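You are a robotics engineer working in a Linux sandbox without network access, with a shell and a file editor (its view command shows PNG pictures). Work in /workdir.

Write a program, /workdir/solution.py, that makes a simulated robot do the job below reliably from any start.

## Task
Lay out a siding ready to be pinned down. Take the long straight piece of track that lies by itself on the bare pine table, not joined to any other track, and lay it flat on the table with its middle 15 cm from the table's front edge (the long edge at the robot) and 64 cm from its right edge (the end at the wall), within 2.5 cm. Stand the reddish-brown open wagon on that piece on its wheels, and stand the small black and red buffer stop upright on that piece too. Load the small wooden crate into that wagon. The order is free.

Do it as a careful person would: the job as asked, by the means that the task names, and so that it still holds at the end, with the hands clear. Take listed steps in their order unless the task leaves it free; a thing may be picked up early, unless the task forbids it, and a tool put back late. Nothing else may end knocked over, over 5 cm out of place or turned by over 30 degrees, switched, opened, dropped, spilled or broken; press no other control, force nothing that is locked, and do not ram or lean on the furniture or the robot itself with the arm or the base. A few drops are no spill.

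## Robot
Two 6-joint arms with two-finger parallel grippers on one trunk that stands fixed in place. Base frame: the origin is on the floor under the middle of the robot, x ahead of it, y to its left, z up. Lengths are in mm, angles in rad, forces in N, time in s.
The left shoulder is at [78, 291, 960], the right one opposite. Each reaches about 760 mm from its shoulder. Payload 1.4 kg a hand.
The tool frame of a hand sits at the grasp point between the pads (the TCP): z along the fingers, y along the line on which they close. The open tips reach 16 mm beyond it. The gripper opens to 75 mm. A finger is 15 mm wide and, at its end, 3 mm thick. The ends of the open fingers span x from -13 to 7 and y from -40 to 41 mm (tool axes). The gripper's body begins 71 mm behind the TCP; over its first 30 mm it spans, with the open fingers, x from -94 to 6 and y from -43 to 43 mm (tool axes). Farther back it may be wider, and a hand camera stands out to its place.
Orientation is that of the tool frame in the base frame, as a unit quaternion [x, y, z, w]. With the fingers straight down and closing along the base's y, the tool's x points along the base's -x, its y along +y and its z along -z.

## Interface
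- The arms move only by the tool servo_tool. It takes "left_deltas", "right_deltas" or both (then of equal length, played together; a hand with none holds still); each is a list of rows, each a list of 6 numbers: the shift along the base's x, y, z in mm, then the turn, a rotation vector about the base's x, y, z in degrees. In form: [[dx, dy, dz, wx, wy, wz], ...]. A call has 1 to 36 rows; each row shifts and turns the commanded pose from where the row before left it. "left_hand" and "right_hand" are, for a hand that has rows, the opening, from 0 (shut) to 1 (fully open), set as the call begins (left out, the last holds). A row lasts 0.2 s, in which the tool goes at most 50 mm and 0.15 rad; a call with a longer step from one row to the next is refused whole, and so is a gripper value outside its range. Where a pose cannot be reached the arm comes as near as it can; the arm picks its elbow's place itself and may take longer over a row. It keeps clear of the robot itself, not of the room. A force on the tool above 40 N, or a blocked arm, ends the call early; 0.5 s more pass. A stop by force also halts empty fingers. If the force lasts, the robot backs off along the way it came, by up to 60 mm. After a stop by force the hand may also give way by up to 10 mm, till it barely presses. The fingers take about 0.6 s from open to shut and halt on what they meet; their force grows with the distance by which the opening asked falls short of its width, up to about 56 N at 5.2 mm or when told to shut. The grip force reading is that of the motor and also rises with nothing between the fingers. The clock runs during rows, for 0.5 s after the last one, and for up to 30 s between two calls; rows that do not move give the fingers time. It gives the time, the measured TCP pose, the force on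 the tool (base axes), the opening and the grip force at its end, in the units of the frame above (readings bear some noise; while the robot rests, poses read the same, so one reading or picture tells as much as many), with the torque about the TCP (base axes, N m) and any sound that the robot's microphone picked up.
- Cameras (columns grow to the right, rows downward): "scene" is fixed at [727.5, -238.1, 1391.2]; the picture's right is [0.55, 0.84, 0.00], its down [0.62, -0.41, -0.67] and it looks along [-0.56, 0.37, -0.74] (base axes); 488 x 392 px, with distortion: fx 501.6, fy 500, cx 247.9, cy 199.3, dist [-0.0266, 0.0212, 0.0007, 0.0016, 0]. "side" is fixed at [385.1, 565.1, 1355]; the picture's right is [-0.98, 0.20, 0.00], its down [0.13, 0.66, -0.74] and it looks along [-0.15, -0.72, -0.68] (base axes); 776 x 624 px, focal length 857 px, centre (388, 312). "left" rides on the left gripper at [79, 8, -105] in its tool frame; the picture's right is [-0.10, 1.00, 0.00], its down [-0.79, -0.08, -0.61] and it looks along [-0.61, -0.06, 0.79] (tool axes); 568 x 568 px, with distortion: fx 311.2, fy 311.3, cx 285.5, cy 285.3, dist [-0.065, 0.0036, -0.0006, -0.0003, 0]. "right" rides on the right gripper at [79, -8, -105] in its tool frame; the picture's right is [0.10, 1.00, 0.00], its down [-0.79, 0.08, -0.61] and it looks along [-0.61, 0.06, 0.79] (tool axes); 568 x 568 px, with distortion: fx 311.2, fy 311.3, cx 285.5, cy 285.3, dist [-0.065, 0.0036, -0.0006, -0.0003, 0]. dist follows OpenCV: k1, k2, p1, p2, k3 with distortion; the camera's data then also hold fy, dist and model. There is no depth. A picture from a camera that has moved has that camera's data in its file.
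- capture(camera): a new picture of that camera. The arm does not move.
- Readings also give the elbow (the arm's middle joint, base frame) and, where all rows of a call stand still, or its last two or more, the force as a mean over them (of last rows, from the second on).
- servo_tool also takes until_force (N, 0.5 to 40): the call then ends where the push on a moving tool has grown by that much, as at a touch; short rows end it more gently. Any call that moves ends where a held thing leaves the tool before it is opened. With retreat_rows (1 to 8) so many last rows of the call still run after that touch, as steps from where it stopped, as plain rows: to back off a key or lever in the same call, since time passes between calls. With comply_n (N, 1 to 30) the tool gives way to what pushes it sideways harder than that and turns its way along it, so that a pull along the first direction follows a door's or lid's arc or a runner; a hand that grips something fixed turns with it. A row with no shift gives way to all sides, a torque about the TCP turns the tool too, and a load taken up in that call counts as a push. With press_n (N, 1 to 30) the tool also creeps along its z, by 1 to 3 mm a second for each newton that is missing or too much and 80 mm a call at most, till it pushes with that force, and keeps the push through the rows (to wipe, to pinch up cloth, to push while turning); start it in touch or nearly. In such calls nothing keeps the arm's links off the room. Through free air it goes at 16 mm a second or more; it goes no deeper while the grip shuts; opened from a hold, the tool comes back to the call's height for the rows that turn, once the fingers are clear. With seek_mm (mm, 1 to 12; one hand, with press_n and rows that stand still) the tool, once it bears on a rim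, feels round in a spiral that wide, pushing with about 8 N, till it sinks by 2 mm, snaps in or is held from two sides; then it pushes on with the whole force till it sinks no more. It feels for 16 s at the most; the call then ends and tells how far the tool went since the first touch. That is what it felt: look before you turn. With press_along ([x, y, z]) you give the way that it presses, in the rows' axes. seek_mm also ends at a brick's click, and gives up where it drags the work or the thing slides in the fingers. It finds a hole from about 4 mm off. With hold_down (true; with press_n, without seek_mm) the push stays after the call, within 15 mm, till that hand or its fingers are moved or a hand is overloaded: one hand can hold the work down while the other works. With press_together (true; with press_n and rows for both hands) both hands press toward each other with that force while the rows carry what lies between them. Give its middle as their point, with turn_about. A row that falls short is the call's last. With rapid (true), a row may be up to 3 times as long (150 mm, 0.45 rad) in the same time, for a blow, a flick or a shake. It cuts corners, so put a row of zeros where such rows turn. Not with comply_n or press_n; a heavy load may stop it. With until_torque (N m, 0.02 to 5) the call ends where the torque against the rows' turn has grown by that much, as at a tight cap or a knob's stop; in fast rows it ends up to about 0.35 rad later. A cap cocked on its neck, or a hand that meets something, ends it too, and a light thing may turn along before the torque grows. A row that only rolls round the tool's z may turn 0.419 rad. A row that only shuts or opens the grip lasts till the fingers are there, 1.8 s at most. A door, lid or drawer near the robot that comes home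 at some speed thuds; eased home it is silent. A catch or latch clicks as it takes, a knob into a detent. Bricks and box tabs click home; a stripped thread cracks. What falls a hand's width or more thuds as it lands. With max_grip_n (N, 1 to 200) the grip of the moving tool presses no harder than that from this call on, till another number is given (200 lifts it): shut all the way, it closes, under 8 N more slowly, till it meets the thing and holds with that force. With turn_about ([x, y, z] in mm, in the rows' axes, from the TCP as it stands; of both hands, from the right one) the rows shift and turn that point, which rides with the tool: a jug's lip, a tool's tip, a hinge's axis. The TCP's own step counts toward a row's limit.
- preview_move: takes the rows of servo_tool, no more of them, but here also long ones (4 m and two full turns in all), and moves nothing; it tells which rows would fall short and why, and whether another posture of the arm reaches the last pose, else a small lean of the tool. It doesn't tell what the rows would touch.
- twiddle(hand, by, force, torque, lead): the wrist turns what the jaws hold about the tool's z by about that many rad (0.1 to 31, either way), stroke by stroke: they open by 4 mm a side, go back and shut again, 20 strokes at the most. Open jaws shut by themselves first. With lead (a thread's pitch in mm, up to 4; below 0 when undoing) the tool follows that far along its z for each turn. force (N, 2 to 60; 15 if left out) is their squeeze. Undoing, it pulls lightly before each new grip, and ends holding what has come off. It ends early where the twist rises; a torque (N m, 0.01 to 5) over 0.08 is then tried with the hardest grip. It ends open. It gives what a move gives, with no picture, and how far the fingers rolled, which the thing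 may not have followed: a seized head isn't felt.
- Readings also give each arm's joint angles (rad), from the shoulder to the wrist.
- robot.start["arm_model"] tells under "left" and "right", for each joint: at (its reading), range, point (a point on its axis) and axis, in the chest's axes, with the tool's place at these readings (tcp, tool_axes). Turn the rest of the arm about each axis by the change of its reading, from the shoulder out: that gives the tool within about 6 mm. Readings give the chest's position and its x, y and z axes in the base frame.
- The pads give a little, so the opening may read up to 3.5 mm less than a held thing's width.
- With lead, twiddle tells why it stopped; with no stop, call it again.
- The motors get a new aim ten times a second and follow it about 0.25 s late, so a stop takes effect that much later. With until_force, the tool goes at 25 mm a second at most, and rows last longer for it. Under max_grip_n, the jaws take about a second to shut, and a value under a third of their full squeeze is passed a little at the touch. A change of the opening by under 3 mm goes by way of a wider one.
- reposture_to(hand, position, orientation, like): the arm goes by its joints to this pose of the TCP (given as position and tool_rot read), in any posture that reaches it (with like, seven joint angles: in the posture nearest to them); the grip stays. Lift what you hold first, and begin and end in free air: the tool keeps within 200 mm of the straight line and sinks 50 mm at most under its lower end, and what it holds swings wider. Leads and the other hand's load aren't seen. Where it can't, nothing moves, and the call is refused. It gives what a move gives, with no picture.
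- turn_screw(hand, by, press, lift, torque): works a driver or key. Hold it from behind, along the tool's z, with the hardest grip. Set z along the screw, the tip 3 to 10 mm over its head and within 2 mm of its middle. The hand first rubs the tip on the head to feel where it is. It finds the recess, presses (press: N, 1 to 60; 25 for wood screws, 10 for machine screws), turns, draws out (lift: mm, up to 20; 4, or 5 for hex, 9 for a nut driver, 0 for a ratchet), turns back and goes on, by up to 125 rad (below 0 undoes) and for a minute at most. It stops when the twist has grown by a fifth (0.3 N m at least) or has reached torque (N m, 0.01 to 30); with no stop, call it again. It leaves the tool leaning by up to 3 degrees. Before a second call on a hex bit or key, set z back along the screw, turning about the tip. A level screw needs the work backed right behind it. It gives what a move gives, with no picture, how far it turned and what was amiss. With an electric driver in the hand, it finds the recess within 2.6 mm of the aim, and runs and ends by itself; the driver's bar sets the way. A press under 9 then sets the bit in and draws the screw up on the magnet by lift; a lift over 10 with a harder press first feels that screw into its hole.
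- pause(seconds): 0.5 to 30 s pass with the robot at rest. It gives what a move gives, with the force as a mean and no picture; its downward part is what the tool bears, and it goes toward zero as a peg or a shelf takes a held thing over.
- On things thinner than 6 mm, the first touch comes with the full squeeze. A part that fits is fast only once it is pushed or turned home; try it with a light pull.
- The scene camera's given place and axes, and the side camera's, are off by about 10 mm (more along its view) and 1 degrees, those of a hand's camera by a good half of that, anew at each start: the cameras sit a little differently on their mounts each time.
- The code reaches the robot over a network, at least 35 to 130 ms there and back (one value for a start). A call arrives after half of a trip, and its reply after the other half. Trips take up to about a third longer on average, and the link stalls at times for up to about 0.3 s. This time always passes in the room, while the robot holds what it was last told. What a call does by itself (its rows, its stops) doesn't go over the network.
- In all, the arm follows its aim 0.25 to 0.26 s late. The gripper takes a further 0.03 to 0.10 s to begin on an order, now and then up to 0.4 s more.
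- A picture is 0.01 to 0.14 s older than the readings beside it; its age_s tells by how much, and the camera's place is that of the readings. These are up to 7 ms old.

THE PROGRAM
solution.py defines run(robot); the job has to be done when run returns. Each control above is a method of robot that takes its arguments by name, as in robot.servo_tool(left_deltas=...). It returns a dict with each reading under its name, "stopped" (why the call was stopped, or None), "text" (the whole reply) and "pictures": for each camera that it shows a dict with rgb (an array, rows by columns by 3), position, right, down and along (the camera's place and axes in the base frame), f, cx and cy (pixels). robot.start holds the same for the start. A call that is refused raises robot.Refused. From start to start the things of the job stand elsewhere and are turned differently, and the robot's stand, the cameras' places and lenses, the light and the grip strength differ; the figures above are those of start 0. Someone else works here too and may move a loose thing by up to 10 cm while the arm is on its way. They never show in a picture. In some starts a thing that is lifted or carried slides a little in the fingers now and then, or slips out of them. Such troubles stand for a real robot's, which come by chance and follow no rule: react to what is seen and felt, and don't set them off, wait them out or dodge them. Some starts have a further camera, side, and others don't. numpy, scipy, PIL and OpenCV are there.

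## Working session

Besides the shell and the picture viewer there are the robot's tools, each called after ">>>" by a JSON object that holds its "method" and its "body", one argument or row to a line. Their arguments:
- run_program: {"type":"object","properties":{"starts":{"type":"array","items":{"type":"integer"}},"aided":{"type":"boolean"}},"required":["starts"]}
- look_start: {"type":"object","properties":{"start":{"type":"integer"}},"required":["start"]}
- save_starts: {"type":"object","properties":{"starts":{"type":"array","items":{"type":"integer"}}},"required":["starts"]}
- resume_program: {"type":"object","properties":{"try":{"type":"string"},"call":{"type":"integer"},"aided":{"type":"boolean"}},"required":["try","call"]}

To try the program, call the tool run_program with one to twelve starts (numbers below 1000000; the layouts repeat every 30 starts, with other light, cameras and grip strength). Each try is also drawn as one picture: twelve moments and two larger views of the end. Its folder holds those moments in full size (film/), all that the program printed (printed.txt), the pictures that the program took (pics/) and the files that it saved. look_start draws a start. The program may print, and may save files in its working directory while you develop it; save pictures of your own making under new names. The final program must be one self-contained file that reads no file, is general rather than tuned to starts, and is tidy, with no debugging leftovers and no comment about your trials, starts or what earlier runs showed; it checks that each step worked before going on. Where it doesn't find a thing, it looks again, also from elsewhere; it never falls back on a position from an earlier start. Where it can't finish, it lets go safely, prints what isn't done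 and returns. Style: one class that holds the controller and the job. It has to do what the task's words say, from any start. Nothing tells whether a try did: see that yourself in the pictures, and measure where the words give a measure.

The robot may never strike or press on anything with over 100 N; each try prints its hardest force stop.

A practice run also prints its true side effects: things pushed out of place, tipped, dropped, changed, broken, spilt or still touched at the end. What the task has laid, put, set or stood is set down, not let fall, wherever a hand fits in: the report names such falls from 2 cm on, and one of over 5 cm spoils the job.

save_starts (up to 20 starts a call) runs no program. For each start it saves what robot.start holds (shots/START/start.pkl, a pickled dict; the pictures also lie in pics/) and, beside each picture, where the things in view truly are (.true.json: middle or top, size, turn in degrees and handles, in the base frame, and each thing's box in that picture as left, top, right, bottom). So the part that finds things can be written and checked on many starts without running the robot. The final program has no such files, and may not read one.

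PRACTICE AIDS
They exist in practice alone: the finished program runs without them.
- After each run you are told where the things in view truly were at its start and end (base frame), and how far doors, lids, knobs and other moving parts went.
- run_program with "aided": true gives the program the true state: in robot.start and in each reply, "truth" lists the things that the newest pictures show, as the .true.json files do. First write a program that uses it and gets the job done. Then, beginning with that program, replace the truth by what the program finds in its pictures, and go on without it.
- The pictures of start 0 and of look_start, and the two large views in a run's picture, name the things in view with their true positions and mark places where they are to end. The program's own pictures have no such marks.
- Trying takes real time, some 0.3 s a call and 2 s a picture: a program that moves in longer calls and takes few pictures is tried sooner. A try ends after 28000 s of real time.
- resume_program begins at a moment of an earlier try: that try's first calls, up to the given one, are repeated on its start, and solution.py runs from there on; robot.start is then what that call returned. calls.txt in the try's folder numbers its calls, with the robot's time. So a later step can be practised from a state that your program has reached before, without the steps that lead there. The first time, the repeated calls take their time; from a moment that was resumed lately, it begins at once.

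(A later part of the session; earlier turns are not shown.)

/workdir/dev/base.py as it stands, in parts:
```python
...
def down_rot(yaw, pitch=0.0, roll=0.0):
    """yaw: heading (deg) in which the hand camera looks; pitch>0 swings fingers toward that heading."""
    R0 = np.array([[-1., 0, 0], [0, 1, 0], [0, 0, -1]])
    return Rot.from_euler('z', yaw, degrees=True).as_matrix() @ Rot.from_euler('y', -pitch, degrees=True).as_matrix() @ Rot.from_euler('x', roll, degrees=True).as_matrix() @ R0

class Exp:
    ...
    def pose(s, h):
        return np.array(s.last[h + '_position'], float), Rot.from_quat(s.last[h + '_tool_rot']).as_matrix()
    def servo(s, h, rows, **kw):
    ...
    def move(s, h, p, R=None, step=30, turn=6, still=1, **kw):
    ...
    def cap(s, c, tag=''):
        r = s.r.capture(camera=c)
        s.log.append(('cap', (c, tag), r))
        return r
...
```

View /workdir/m.png

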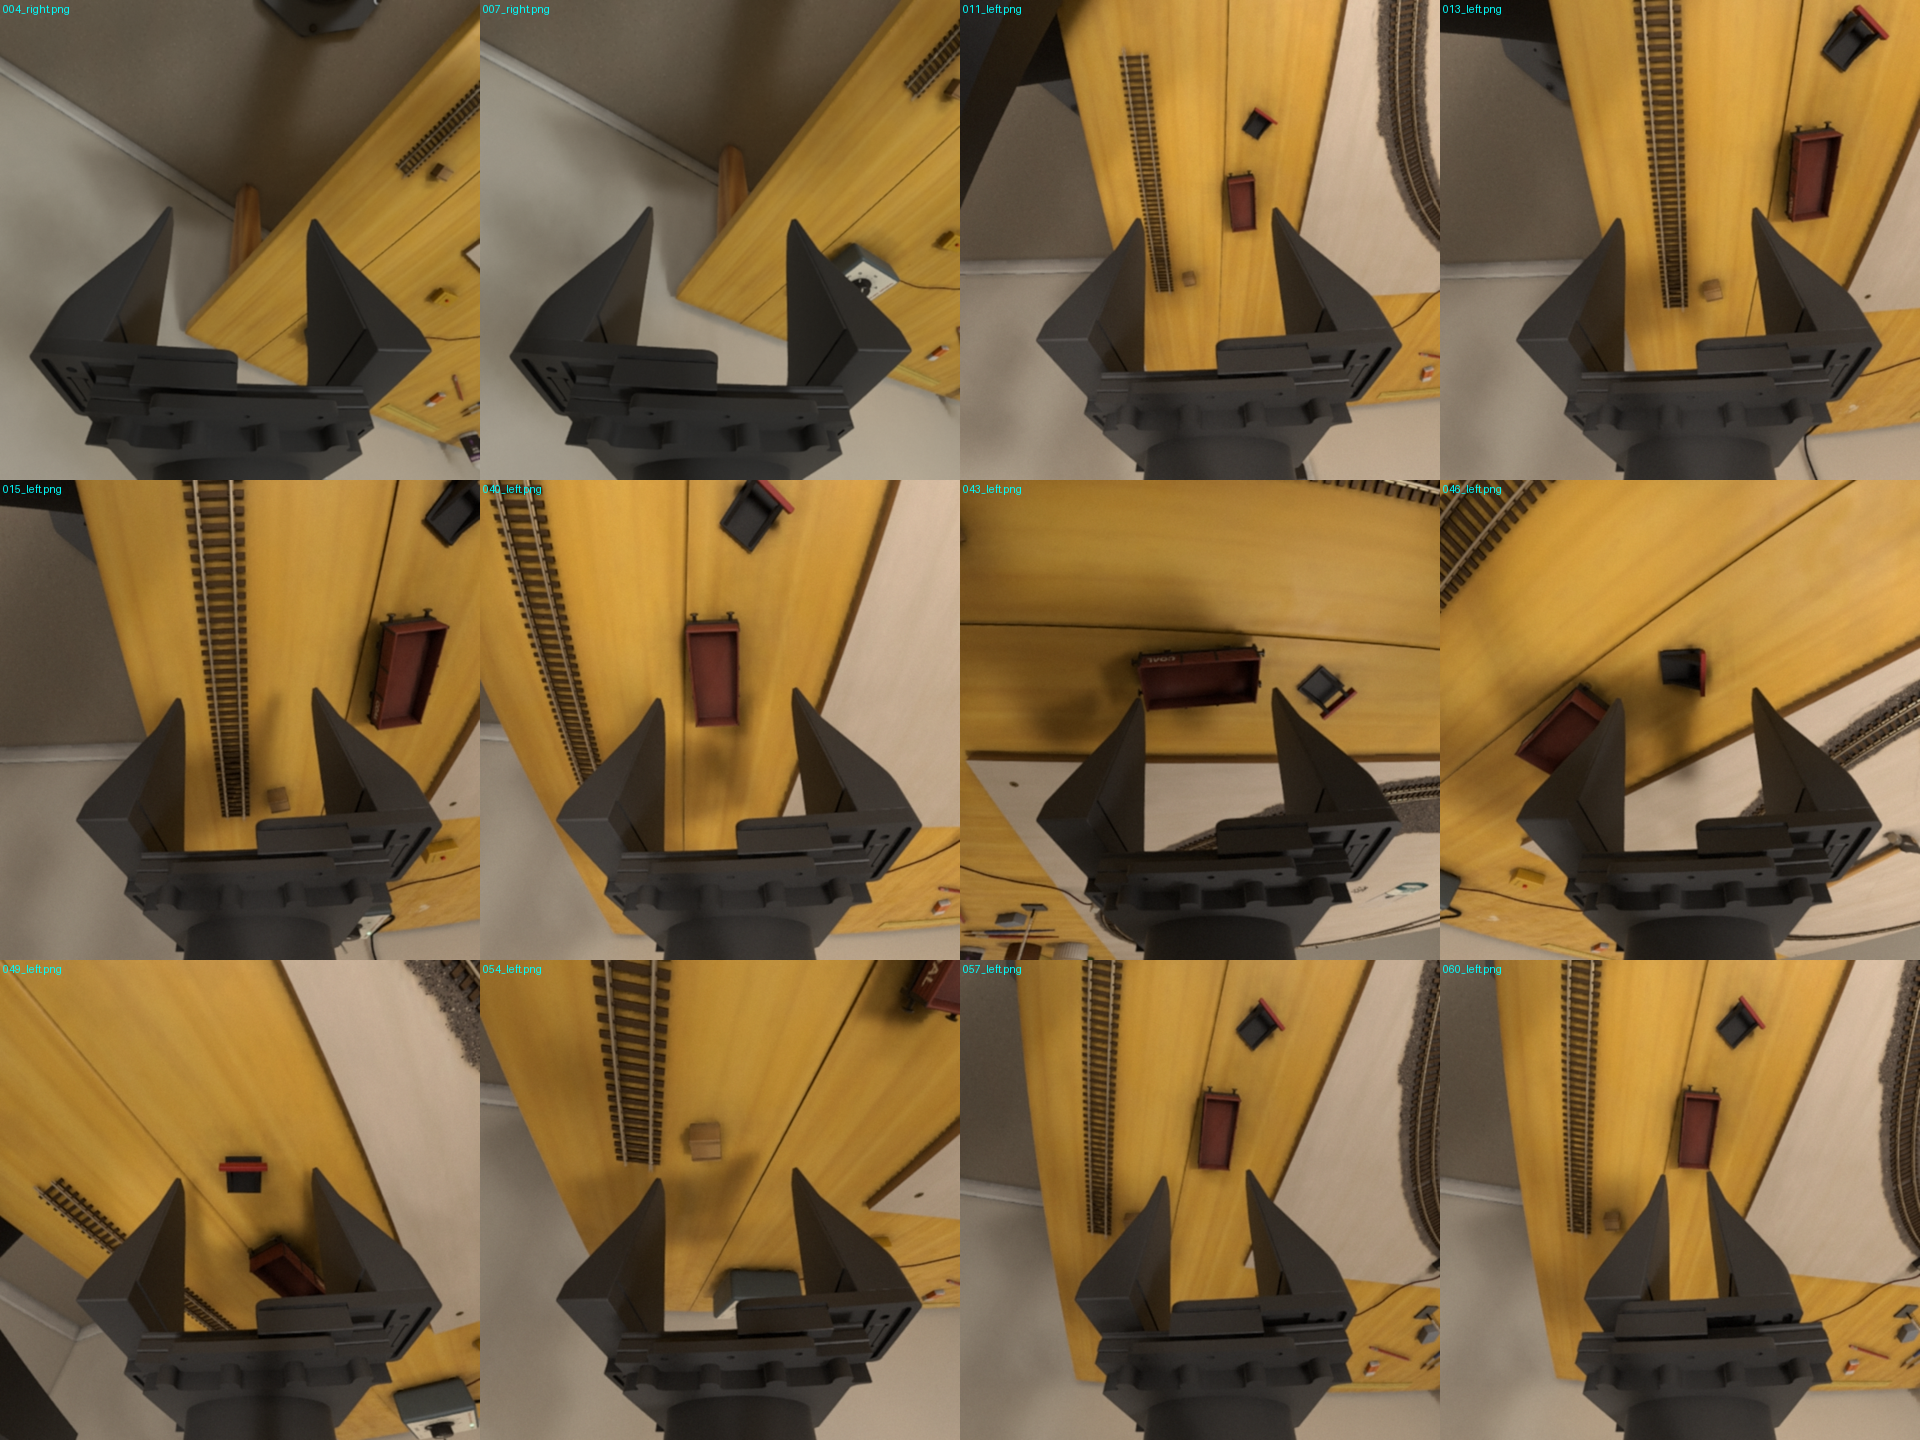

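```bash
cd /workdir; cat > dev/util.py <<'E'
import numpy as np, cv2, pickle, json, glob
from scipy.spatial.transform import Rotation as Rot
def camRT(p):
    R=np.array([p['right'],p['down'],p['along']],float).T
    U,_,V=np.linalg.svd(R)
    return U@V,np.array(p['position'],float)
def Kd(p):
    return np.array([[p['f'],0,p['cx']],[0,p.get('fy',p['f']),p['cy']],[0,0,1.]]),np.array(p.get('dist',[0]*5),float)
def proj(p,X,R=None,t=None):
    if R is None: R,t=camRT(p)
    K,d=Kd(p); Xc=(np.asarray(X,float).reshape(-1,3)-t)@R
    return cv2.projectPoints(Xc,np.zeros(3),np.zeros(3),K,d)[0].reshape(-1,2)
def boxpts(c,size,yaw,z0,z1):
    a=np.radians(yaw);u=np.array([np.cos(a),np.sin(a),0]);v=np.array([-np.sin(a),np.cos(a),0])
    return np.array([np.r_[c[:2],z]+u*i*size[0]/2+v*j*size[1]/2 for z in(z0,z1) for i,j in((-1,-1),(1,-1),(1,1),(-1,1))])
def drawbox(im,uv,col,s=1):
    E=[(0,1),(1,2),(2,3),(3,0),(4,5),(5,6),(6,7),(7,4),(0,4),(1,5),(2,6),(3,7)]
    for a,b in E: cv2.line(im,tuple(np.int32((uv[a]+.5)*s*16-8)),tuple(np.int32((uv[b]+.5)*s*16-8)),col,1,cv2.LINE_AA,4)
def save(name,rgb): cv2.imwrite(name,np.ascontiguousarray(rgb[...,::-1]))
def tile(ims,cols):
    h=max(i.shape[0] for i in ims);w=max(i.shape[1] for i in ims)
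    W=np.zeros((h*((len(ims)+cols-1)//cols),w*cols,3),np.uint8)
    for k,i in enumerate(ims):
        if i.ndim==2: i=np.dstack([i]*3)
        W[(k//cols)*h:(k//cols)*h+i.shape[0],(k%cols)*w:(k%cols)*w+i.shape[1]]=i
    return W
E
cd dev; python3 - <<'E'
from util import *
L=pickle.load(open('../runs/003_start0/log.pkl','rb'))
caps=[l[2] for l in L if l[0]=='cap']
print(caps[2]['truth'][:2]); print(caps[2]['pictures']['left'].keys(), caps[2]['taken'])
ims=[]
for k,(cx,cy) in [(4,(260,200)),(5,(275,230)),(6,(285,230)),(7,(290,230)),(8,(285,255)),(9,(235,215))]:
    p=caps[k]['pictures']['left']; im=p['rgb']
    r=80 if k<7 else 50
    if k==9:r=70
    c=im[cy-r:cy+r,cx-r:cx+r]
    c=(255*(c/255.)**0.65).astype(np.uint8)
    ims.append(cv2.resize(c,(600,600),interpolation=cv2.INTER_CUBIC))
save('../m.png',tile(ims,3))
ims=[]
for k in [0,2,3,4,5,6,7,8,9]:
    p=list(caps[k]['pictures'].values())[0]; im=p['rgb'].copy()
    for t in L[0][2]['truth']:
        if 'foot_top_z' in t and t['centre'][1]<300:
            X=boxpts(t['centre'],t['size'],t['yaw'],*t['foot_top_z']); R,tt=camRT(p)
            if (((X-tt)@R)[:,2]>30).all(): drawbox(im,proj(p,X),(0,255,255))
    ims.append(im[:400])
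save('../m2.png',tile(ims,3))
E
```

```text
[{'name': 'long straight track', 'centre': [339.0, 28.0, 752.0], 'size': [345.0, 30.0, 5.0], 'yaw': -45.0, 'tilt': 0, 'foot_top_z': [750.0, 755.0]}, {'name': 'open wagon', 'centre': [420.0, 113.0, 766.0], 'size': [82.0, 33.0, 24.0], 'yaw': 142.0, 'tilt': 0, 'foot_top_z': [754.0, 778.0]}]
dict_keys(['position', 'right', 'down', 'along', 'f', 'cx', 'cy', 'fy', 'dist', 'model', 'age_s', 'rgb']) 
```

View /workdir/m.png

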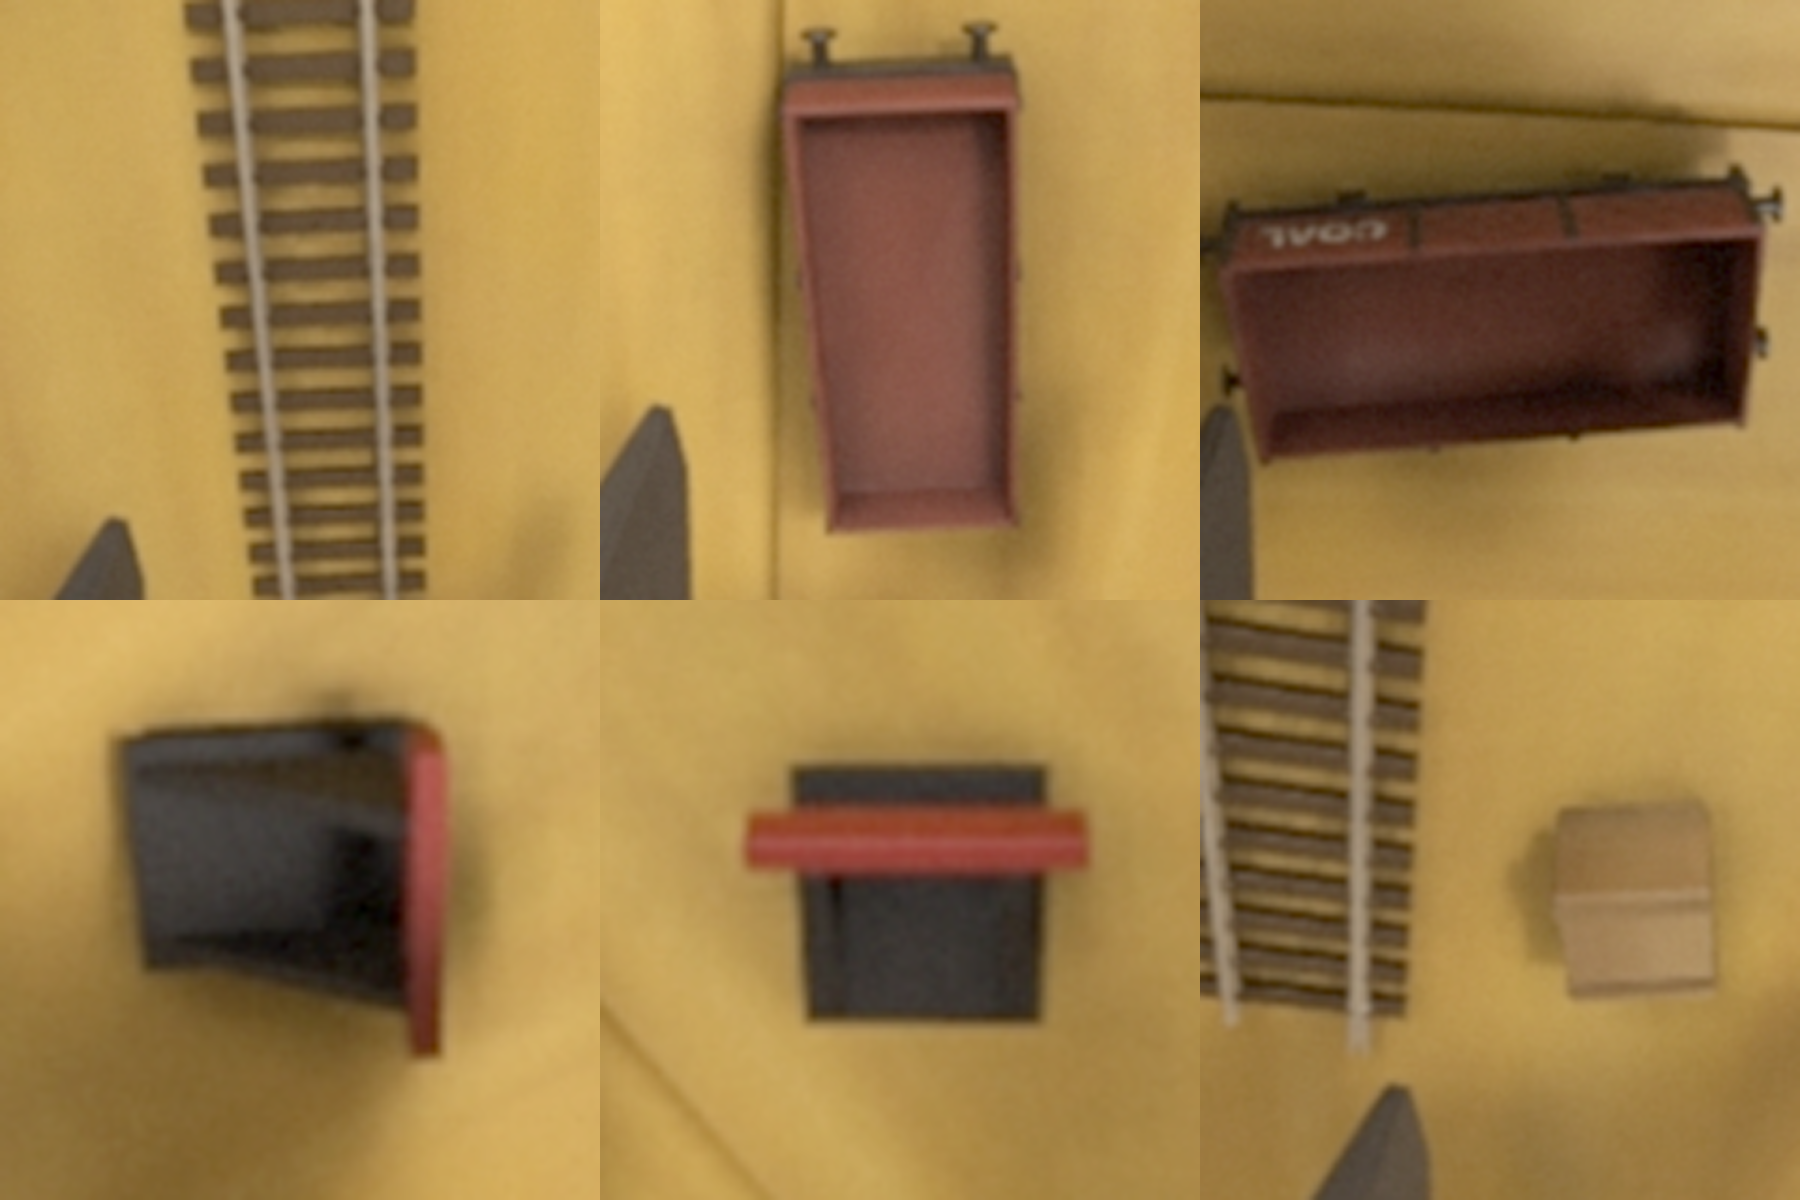

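View /workdir/m2.png

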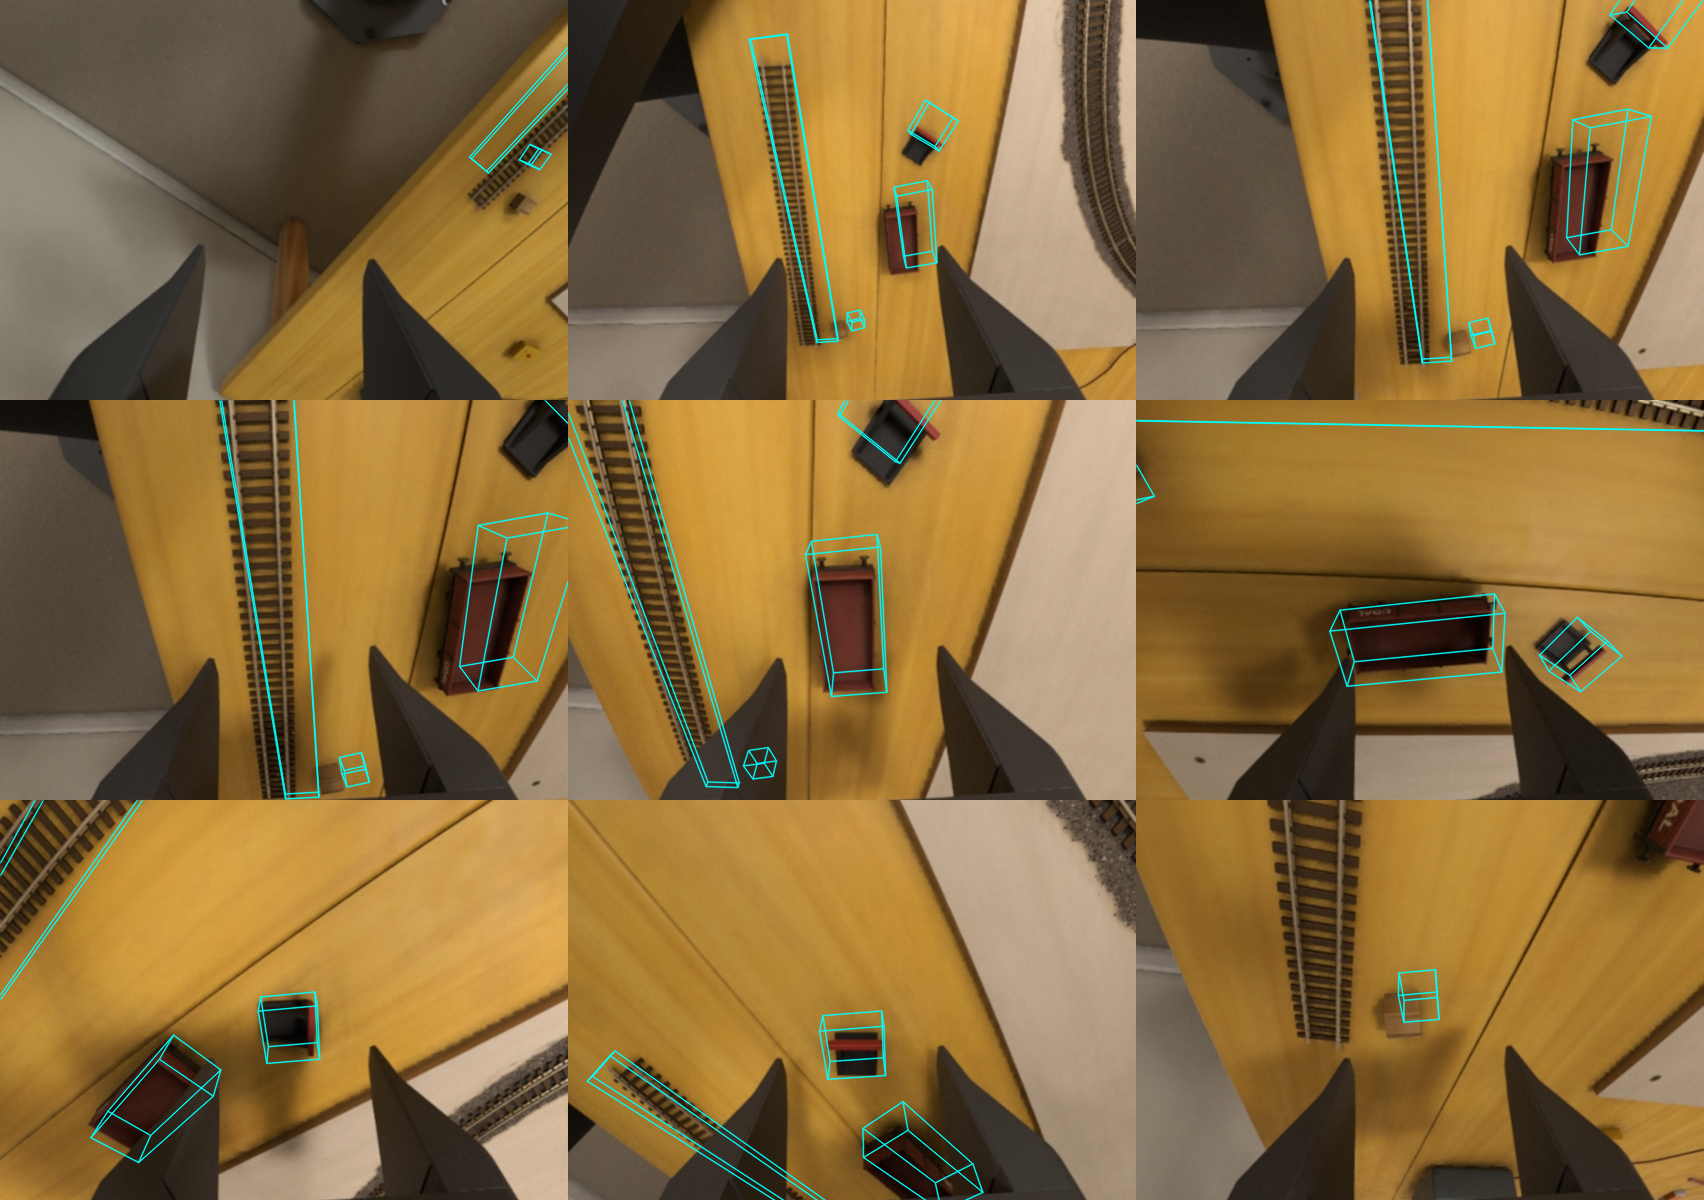

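```bash
cd /workdir/dev; cat > kin.py <<'E'
def rodrigues(axis, angle):
    K = np.array([[0, -axis[2], axis[1]], [axis[2], 0, -axis[0]], [-axis[1], axis[0], 0]])
    a = np.asarray(angle)[..., None, None]
    return np.eye(3) + np.sin(a) * K + (1 - np.cos(a)) * (K @ K)

class Kin:
    J = [0, 1, 3, 4, 5, 6]
    def __init__(s, start, hand):
        m = start['arm_model'][hand]; c = np.array(start['chest position'], float)
        s.q0 = np.array(m['at'])[s.J]; s.range = np.array(m['range'])[s.J]
        s.pt = np.array(m['point'])[s.J] + c
        s.ax = np.array(m['axis'])[s.J]; s.ax /= np.linalg.norm(s.ax, axis=1)[:, None]
        s.tcp = np.array(m['tcp']) + c
        s.R0 = Rot.from_matrix(np.array(m['tool_axes']).T).as_matrix()
    def fk(s, q):
        q = np.atleast_2d(q); n = len(q)
        R = np.tile(np.eye(3), (n, 1, 1)); t = np.zeros((n, 3)); A = []; P = []
        for i in range(6):
            A.append(R @ s.ax[i]); P.append(R @ s.pt[i] + t)
            R = R @ rodrigues(s.ax[i], q[:, i] - s.q0[i]); t = P[-1] - R @ s.pt[i]
        p = R @ s.tcp + t; A = np.stack(A, 2); P = np.stack(P, 2)
        Jm = np.concatenate([np.cross(A, p[:, :, None] - P, axis=1), A], 1)
        return p, R @ s.R0, Jm
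    def ik(s, p, R, q=None, it=40):
        p = np.atleast_2d(p); R = np.reshape(R, (-1, 3, 3))
        q = np.tile(s.q0 if q is None else q, (len(p), 1)); W = np.array([1, 1, 1, 200, 200, 200.])
        for _ in range(it):
            pp, RR, Jm = s.fk(q)
            e = np.c_[p - pp, Rot.from_matrix(R @ RR.transpose(0, 2, 1)).as_rotvec()] * W
            Jm = Jm * W[:, None]; Jt = Jm.transpose(0, 2, 1)
            d = np.linalg.solve(Jt @ Jm + 100 * np.eye(6), Jt @ e[..., None])[..., 0]
            d /= np.maximum(1, np.abs(d).max(1) / 0.3)[:, None]
            q = np.clip(q + d, s.range[:, 0], s.range[:, 1])
        return q, np.linalg.norm(e, axis=1)
E
python3 - <<'E'
from util import *
exec(open('base.py').read()); exec(open('kin.py').read())
L=pickle.load(open('../runs/003_start0/log.pkl','rb'))
st=L[0][2]
K={h:Kin(st,h) for h in('left','right')}
for l in L[1:]:
    if l[0]=='servo':
        h=l[1][0]; r=l[2]; q=np.array(r[h+'_joint angles'])[Kin.J]
        p,R,_=K[h].fk(q)
        e=p[0]-r[h+'_position']; w=Rot.from_matrix(R[0]@Rot.from_quat(r[h+'_tool_rot']).as_matrix().T).as_rotvec(degrees=True)
        qq,err=K[h].ik(*l[1][1])
        if abs(r['clock']-25)>10: print(h,q,e.round(1),w.round(2),(q-qq[0]).round(3),err.round(1))
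E
```

```text
right [0.798 0.354 1.435 1.346 1.573 0.805] [-0.  -0.4 -0.2] [-0.05 -0.   -0.06] [-0.001 -0.001  0.002 -0.001  0.001  0.   ] [0.]
right [0.798 0.354 1.435 1.346 1.573 0.805] [-0.  -0.4 -0.2] [-0.05 -0.   -0.06] [-0.001 -0.001  0.002 -0.001  0.001  0.   ] [0.]
right [-0.037  0.346  1.333  1.445  1.58   0.312] [ 0.  -0.2 -0. ] [-0.02  0.09  0.03] [ 0.005 -0.008  0.005 -0.014  0.009  0.005] [0.]
right [-0.093  0.518  1.084  1.422  1.574  0.323] [-0.   0.   0.3] [ 0.01 -0.06 -0.04] [ 0.063 -0.323  0.58  -0.114  0.004 -0.047] [115.4]
right [-0.284 -0.14   1.883  1.405  1.574 -0.389] [-0.3  0.1  0.4] [-0.04 -0.05  0.17] [ 0.055 -0.252  0.254  0.005  0.003 -0.05 ] [0.]
left [ 0.609  0.37   1.499  1.279  1.574 -0.162] [0.3 0.2 0.3] [ 0.02 -0.03  0.03] [-0.003 -0.002 -0.002  0.011  0.003  0.012] [0.]
left [ 0.77   0.698  1.391  1.054  1.571 -0.012] [ 0.4 -0.3  0.7] [-0.12 -0.12 -0.03] [-0.004 -0.009  0.004  0.007  0.    -0.001] [0.]
left [ 0.77   0.771  1.461  0.901  1.571 -0.01 ] [0.  0.6 0. ] [-0.05  0.02  0.13] [-0.004 -0.009 -0.011  0.011  0.     0.001] [0.]
left [ 0.496  0.766  1.281  1.089  1.571 -0.164] [0.1 0.2 0.3] [-0.03  0.04 -0.  ] [-0.001 -0.005  0.003 -0.004  0.     0.002] [0.]
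left [ 0.497  0.813  1.34   0.977  1.573 -0.164] [0.2 0.2 0.1] [0.02 0.01 0.05] [-0.    -0.009 -0.013  0.01   0.002  0.002] [0.]
left [0.377 0.716 1.566 0.874 1.571 1.279] [-0.2  0.5 -0.4] [ 0.16  0.05 -0.01] [ 0.002  0.016 -0.005  0.003  0.    -0.004] [0.]
left [0.29  0.529 1.874 0.752 1.573 0.517] [ 0.3 -0.2  0.1] [-0.02 -0.14  0.04] [ 0.003  0.012 -0.006  0.007  0.002  0.003] [0.]
left [0.288 0.539 1.887 0.703 1.573 0.517] [-0.5  0.4  0.1] [ 0.07 -0.01  0.15] [ 0.001 -0.011 -0.011  0.01   0.002  0.003] [0.]
left [ 0.454  0.527  1.948  0.677  1.571 -0.878] [0.2 0.2 0.2] [0.01 0.01 0.04] [-0.006  0.012 -0.008  0.007  0.     0.006] [0.]
left [ 0.365  0.326  1.97   0.682  1.538 -0.182] [0.  0.2 0.3] [ 0.   -0.1   0.07] [ 0.003  0.013 -0.011  0.006 -0.002 -0.006] [0.]
left [0.693 0.923 0.983 0.878 1.614 0.145] [-0.3 -0.1  0. ] [ 0.05  0.1  -0.05] [-0.004 -0.011  0.002 -0.003 -0.01  -0.002] [0.]
left [0.693 0.974 1.079 0.733 1.614 0.145] [-0.3  0.1  0.2] [-0.01  0.11 -0.06] [-0.004 -0.009 -0.013  0.011 -0.01  -0.002] [0.]
left [ 0.532  0.7    1.211  1.234  1.573 -0.003] [0.2 0.4 0.4] [0.07 0.03 0.2 ] [-0.001  0.013 -0.009 -0.001  0.002  0.005] [0.]
left [ 0.534  0.7    1.21   1.244  1.574 -0.003] [ 0.4 -0.1  0.3] [-0.1  -0.02  0.09] [ 0.001  0.013 -0.01   0.009  0.003  0.005] [0.]
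left [ 0.534  0.698  1.215  1.237  1.574 -0.003] [-0.  -0.  -0.2] [-0.04 -0.03  0.09] [ 0.001  0.011 -0.005  0.002  0.003  0.005] [0.]
left [ 0.532  0.698  1.215  1.239  1.569 -0.003] [-0.2  0.3 -0.1] [0.1  0.13 0.09] [-0.001  0.011 -0.005  0.004 -0.002  0.005] [0.]
```

```bash
cd /workdir/dev; cat > e2.py <<'E'
class Exp2(Exp):
    def __init__(s, robot):
        super().__init__(robot)
        s.K = {h: Kin(robot.start, h) for h in ('left', 'right')}
        s.q = {h: s.K[h].q0.copy() for h in s.K}
    def jmove(s, h, p, R, **kw):
        q, e = s.K[h].ik(p, R, it=60)
        if e[0] > 0.5 or q[0, 2] < 0.25: print('unreachable', h, p); return False
        q0 = s.K[h].ik(*s.cmd[h], s.q[h])[0][0]
        P, RR, _ = s.K[h].fk(q0 + np.linspace(0, 1, 30)[:, None] * (q[0] - q0))
        n = int(max(2, np.linalg.norm(np.diff(P, axis=0), axis=1).sum() / 30, np.abs(q[0] - q0).max() / 0.08))
        P, RR, _ = s.K[h].fk(q0 + np.linspace(0, 1, n + 1)[:, None] * (q[0] - q0))
        P[0], RR[0] = s.cmd[h]
        rows = np.c_[np.diff(P, axis=0), Rot.from_matrix(RR[1:] @ RR[:-1].transpose(0, 2, 1)).as_rotvec(degrees=True)]
        rows = list(rows) + [np.zeros(6)] * 2
        for i in range(0, len(rows), 36): s.servo(h, rows[i:i + 36], **kw)
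        s.q[h] = q[0]
        if np.linalg.norm(s.pose(h)[0] - s.cmd[h][0]) > 15: print(s.last['text'][-400:]); s.cmd[h] = s.pose(h)
        return True
    def look(s, h, p, R, tag):
        if s.jmove(h, p, R): s.cap(h, tag); return True
    def reach(s, h, p, yaw):
        for pitch in (0, 8, 16, 24, 30):
            q, e = s.K[h].ik(p, down_rot(yaw, pitch), it=60)
            if e[0] < 0.5 and q[0, 2] > 0.45 and abs(q[0, 5]) < 1.95: return down_rot(yaw, pitch)

def run(robot):
    e = Exp2(robot)
    T = {}
    for t in robot.start['truth']:
        if 'foot_top_z' in t and t['foot_top_z'][0] < 757: T[t['name']] = t
    rng = np.random.default_rng(int(robot.start['left_position'][0] * 10))
    park = {'left': ([230, 430, 1000], down_rot(20)), 'right': ([230, -430, 1000], down_rot(-20))}
    try:
        e.jmove('left', *park['left'])
        e.look('right', [380, -260, 990], down_rot(-20), 'corner')
        e.look('right', [420, -200, 980], down_rot(-35, 10), 'corner')
        e.look('right', [400, -280, 960], down_rot(30), 'corner')
        for h in ('right', 'left'):
            if h == 'right': e.look('right', [380, -60, 970], down_rot(45), 'over')
            else: e.look('left', [400, 60, 950], down_rot(-40, 5), 'over')
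            for n in ('long straight track', 'open wagon', 'buffer stop', 'model crate'):
                t = T[n]
                for k in rng.permutation(4):
                    if n[0] == 'l' and k % 2: continue
                    p = np.r_[t['centre'][:2], rng.uniform(815, 835) if n[0] == 'o' else rng.uniform(808, 830)]
                    R = e.reach(h, p, t['yaw'] + 90 * k)
                    if R is not None and e.reach(h, p + [0, 0, 50], t['yaw'] + 90 * k) is not None:
                        e.jmove(h, p + [0, 0, 50], e.reach(h, p + [0, 0, 50], t['yaw'] + 90 * k))
                        e.look(h, p, R, n)
                        e.move(h, e.cmd[h][0] + [-10, 0, 40])
                        break
            e.jmove(h, [330, 100 if h == 'left' else -100, 950], down_rot(-35 if h == 'left' else 35))
            e.jmove(h, *park[h])
        e.cap('scene')
    finally:
        e.save()
E
cat base.py kin.py e2.py > ../solution.py
```

```text
(no output)
```

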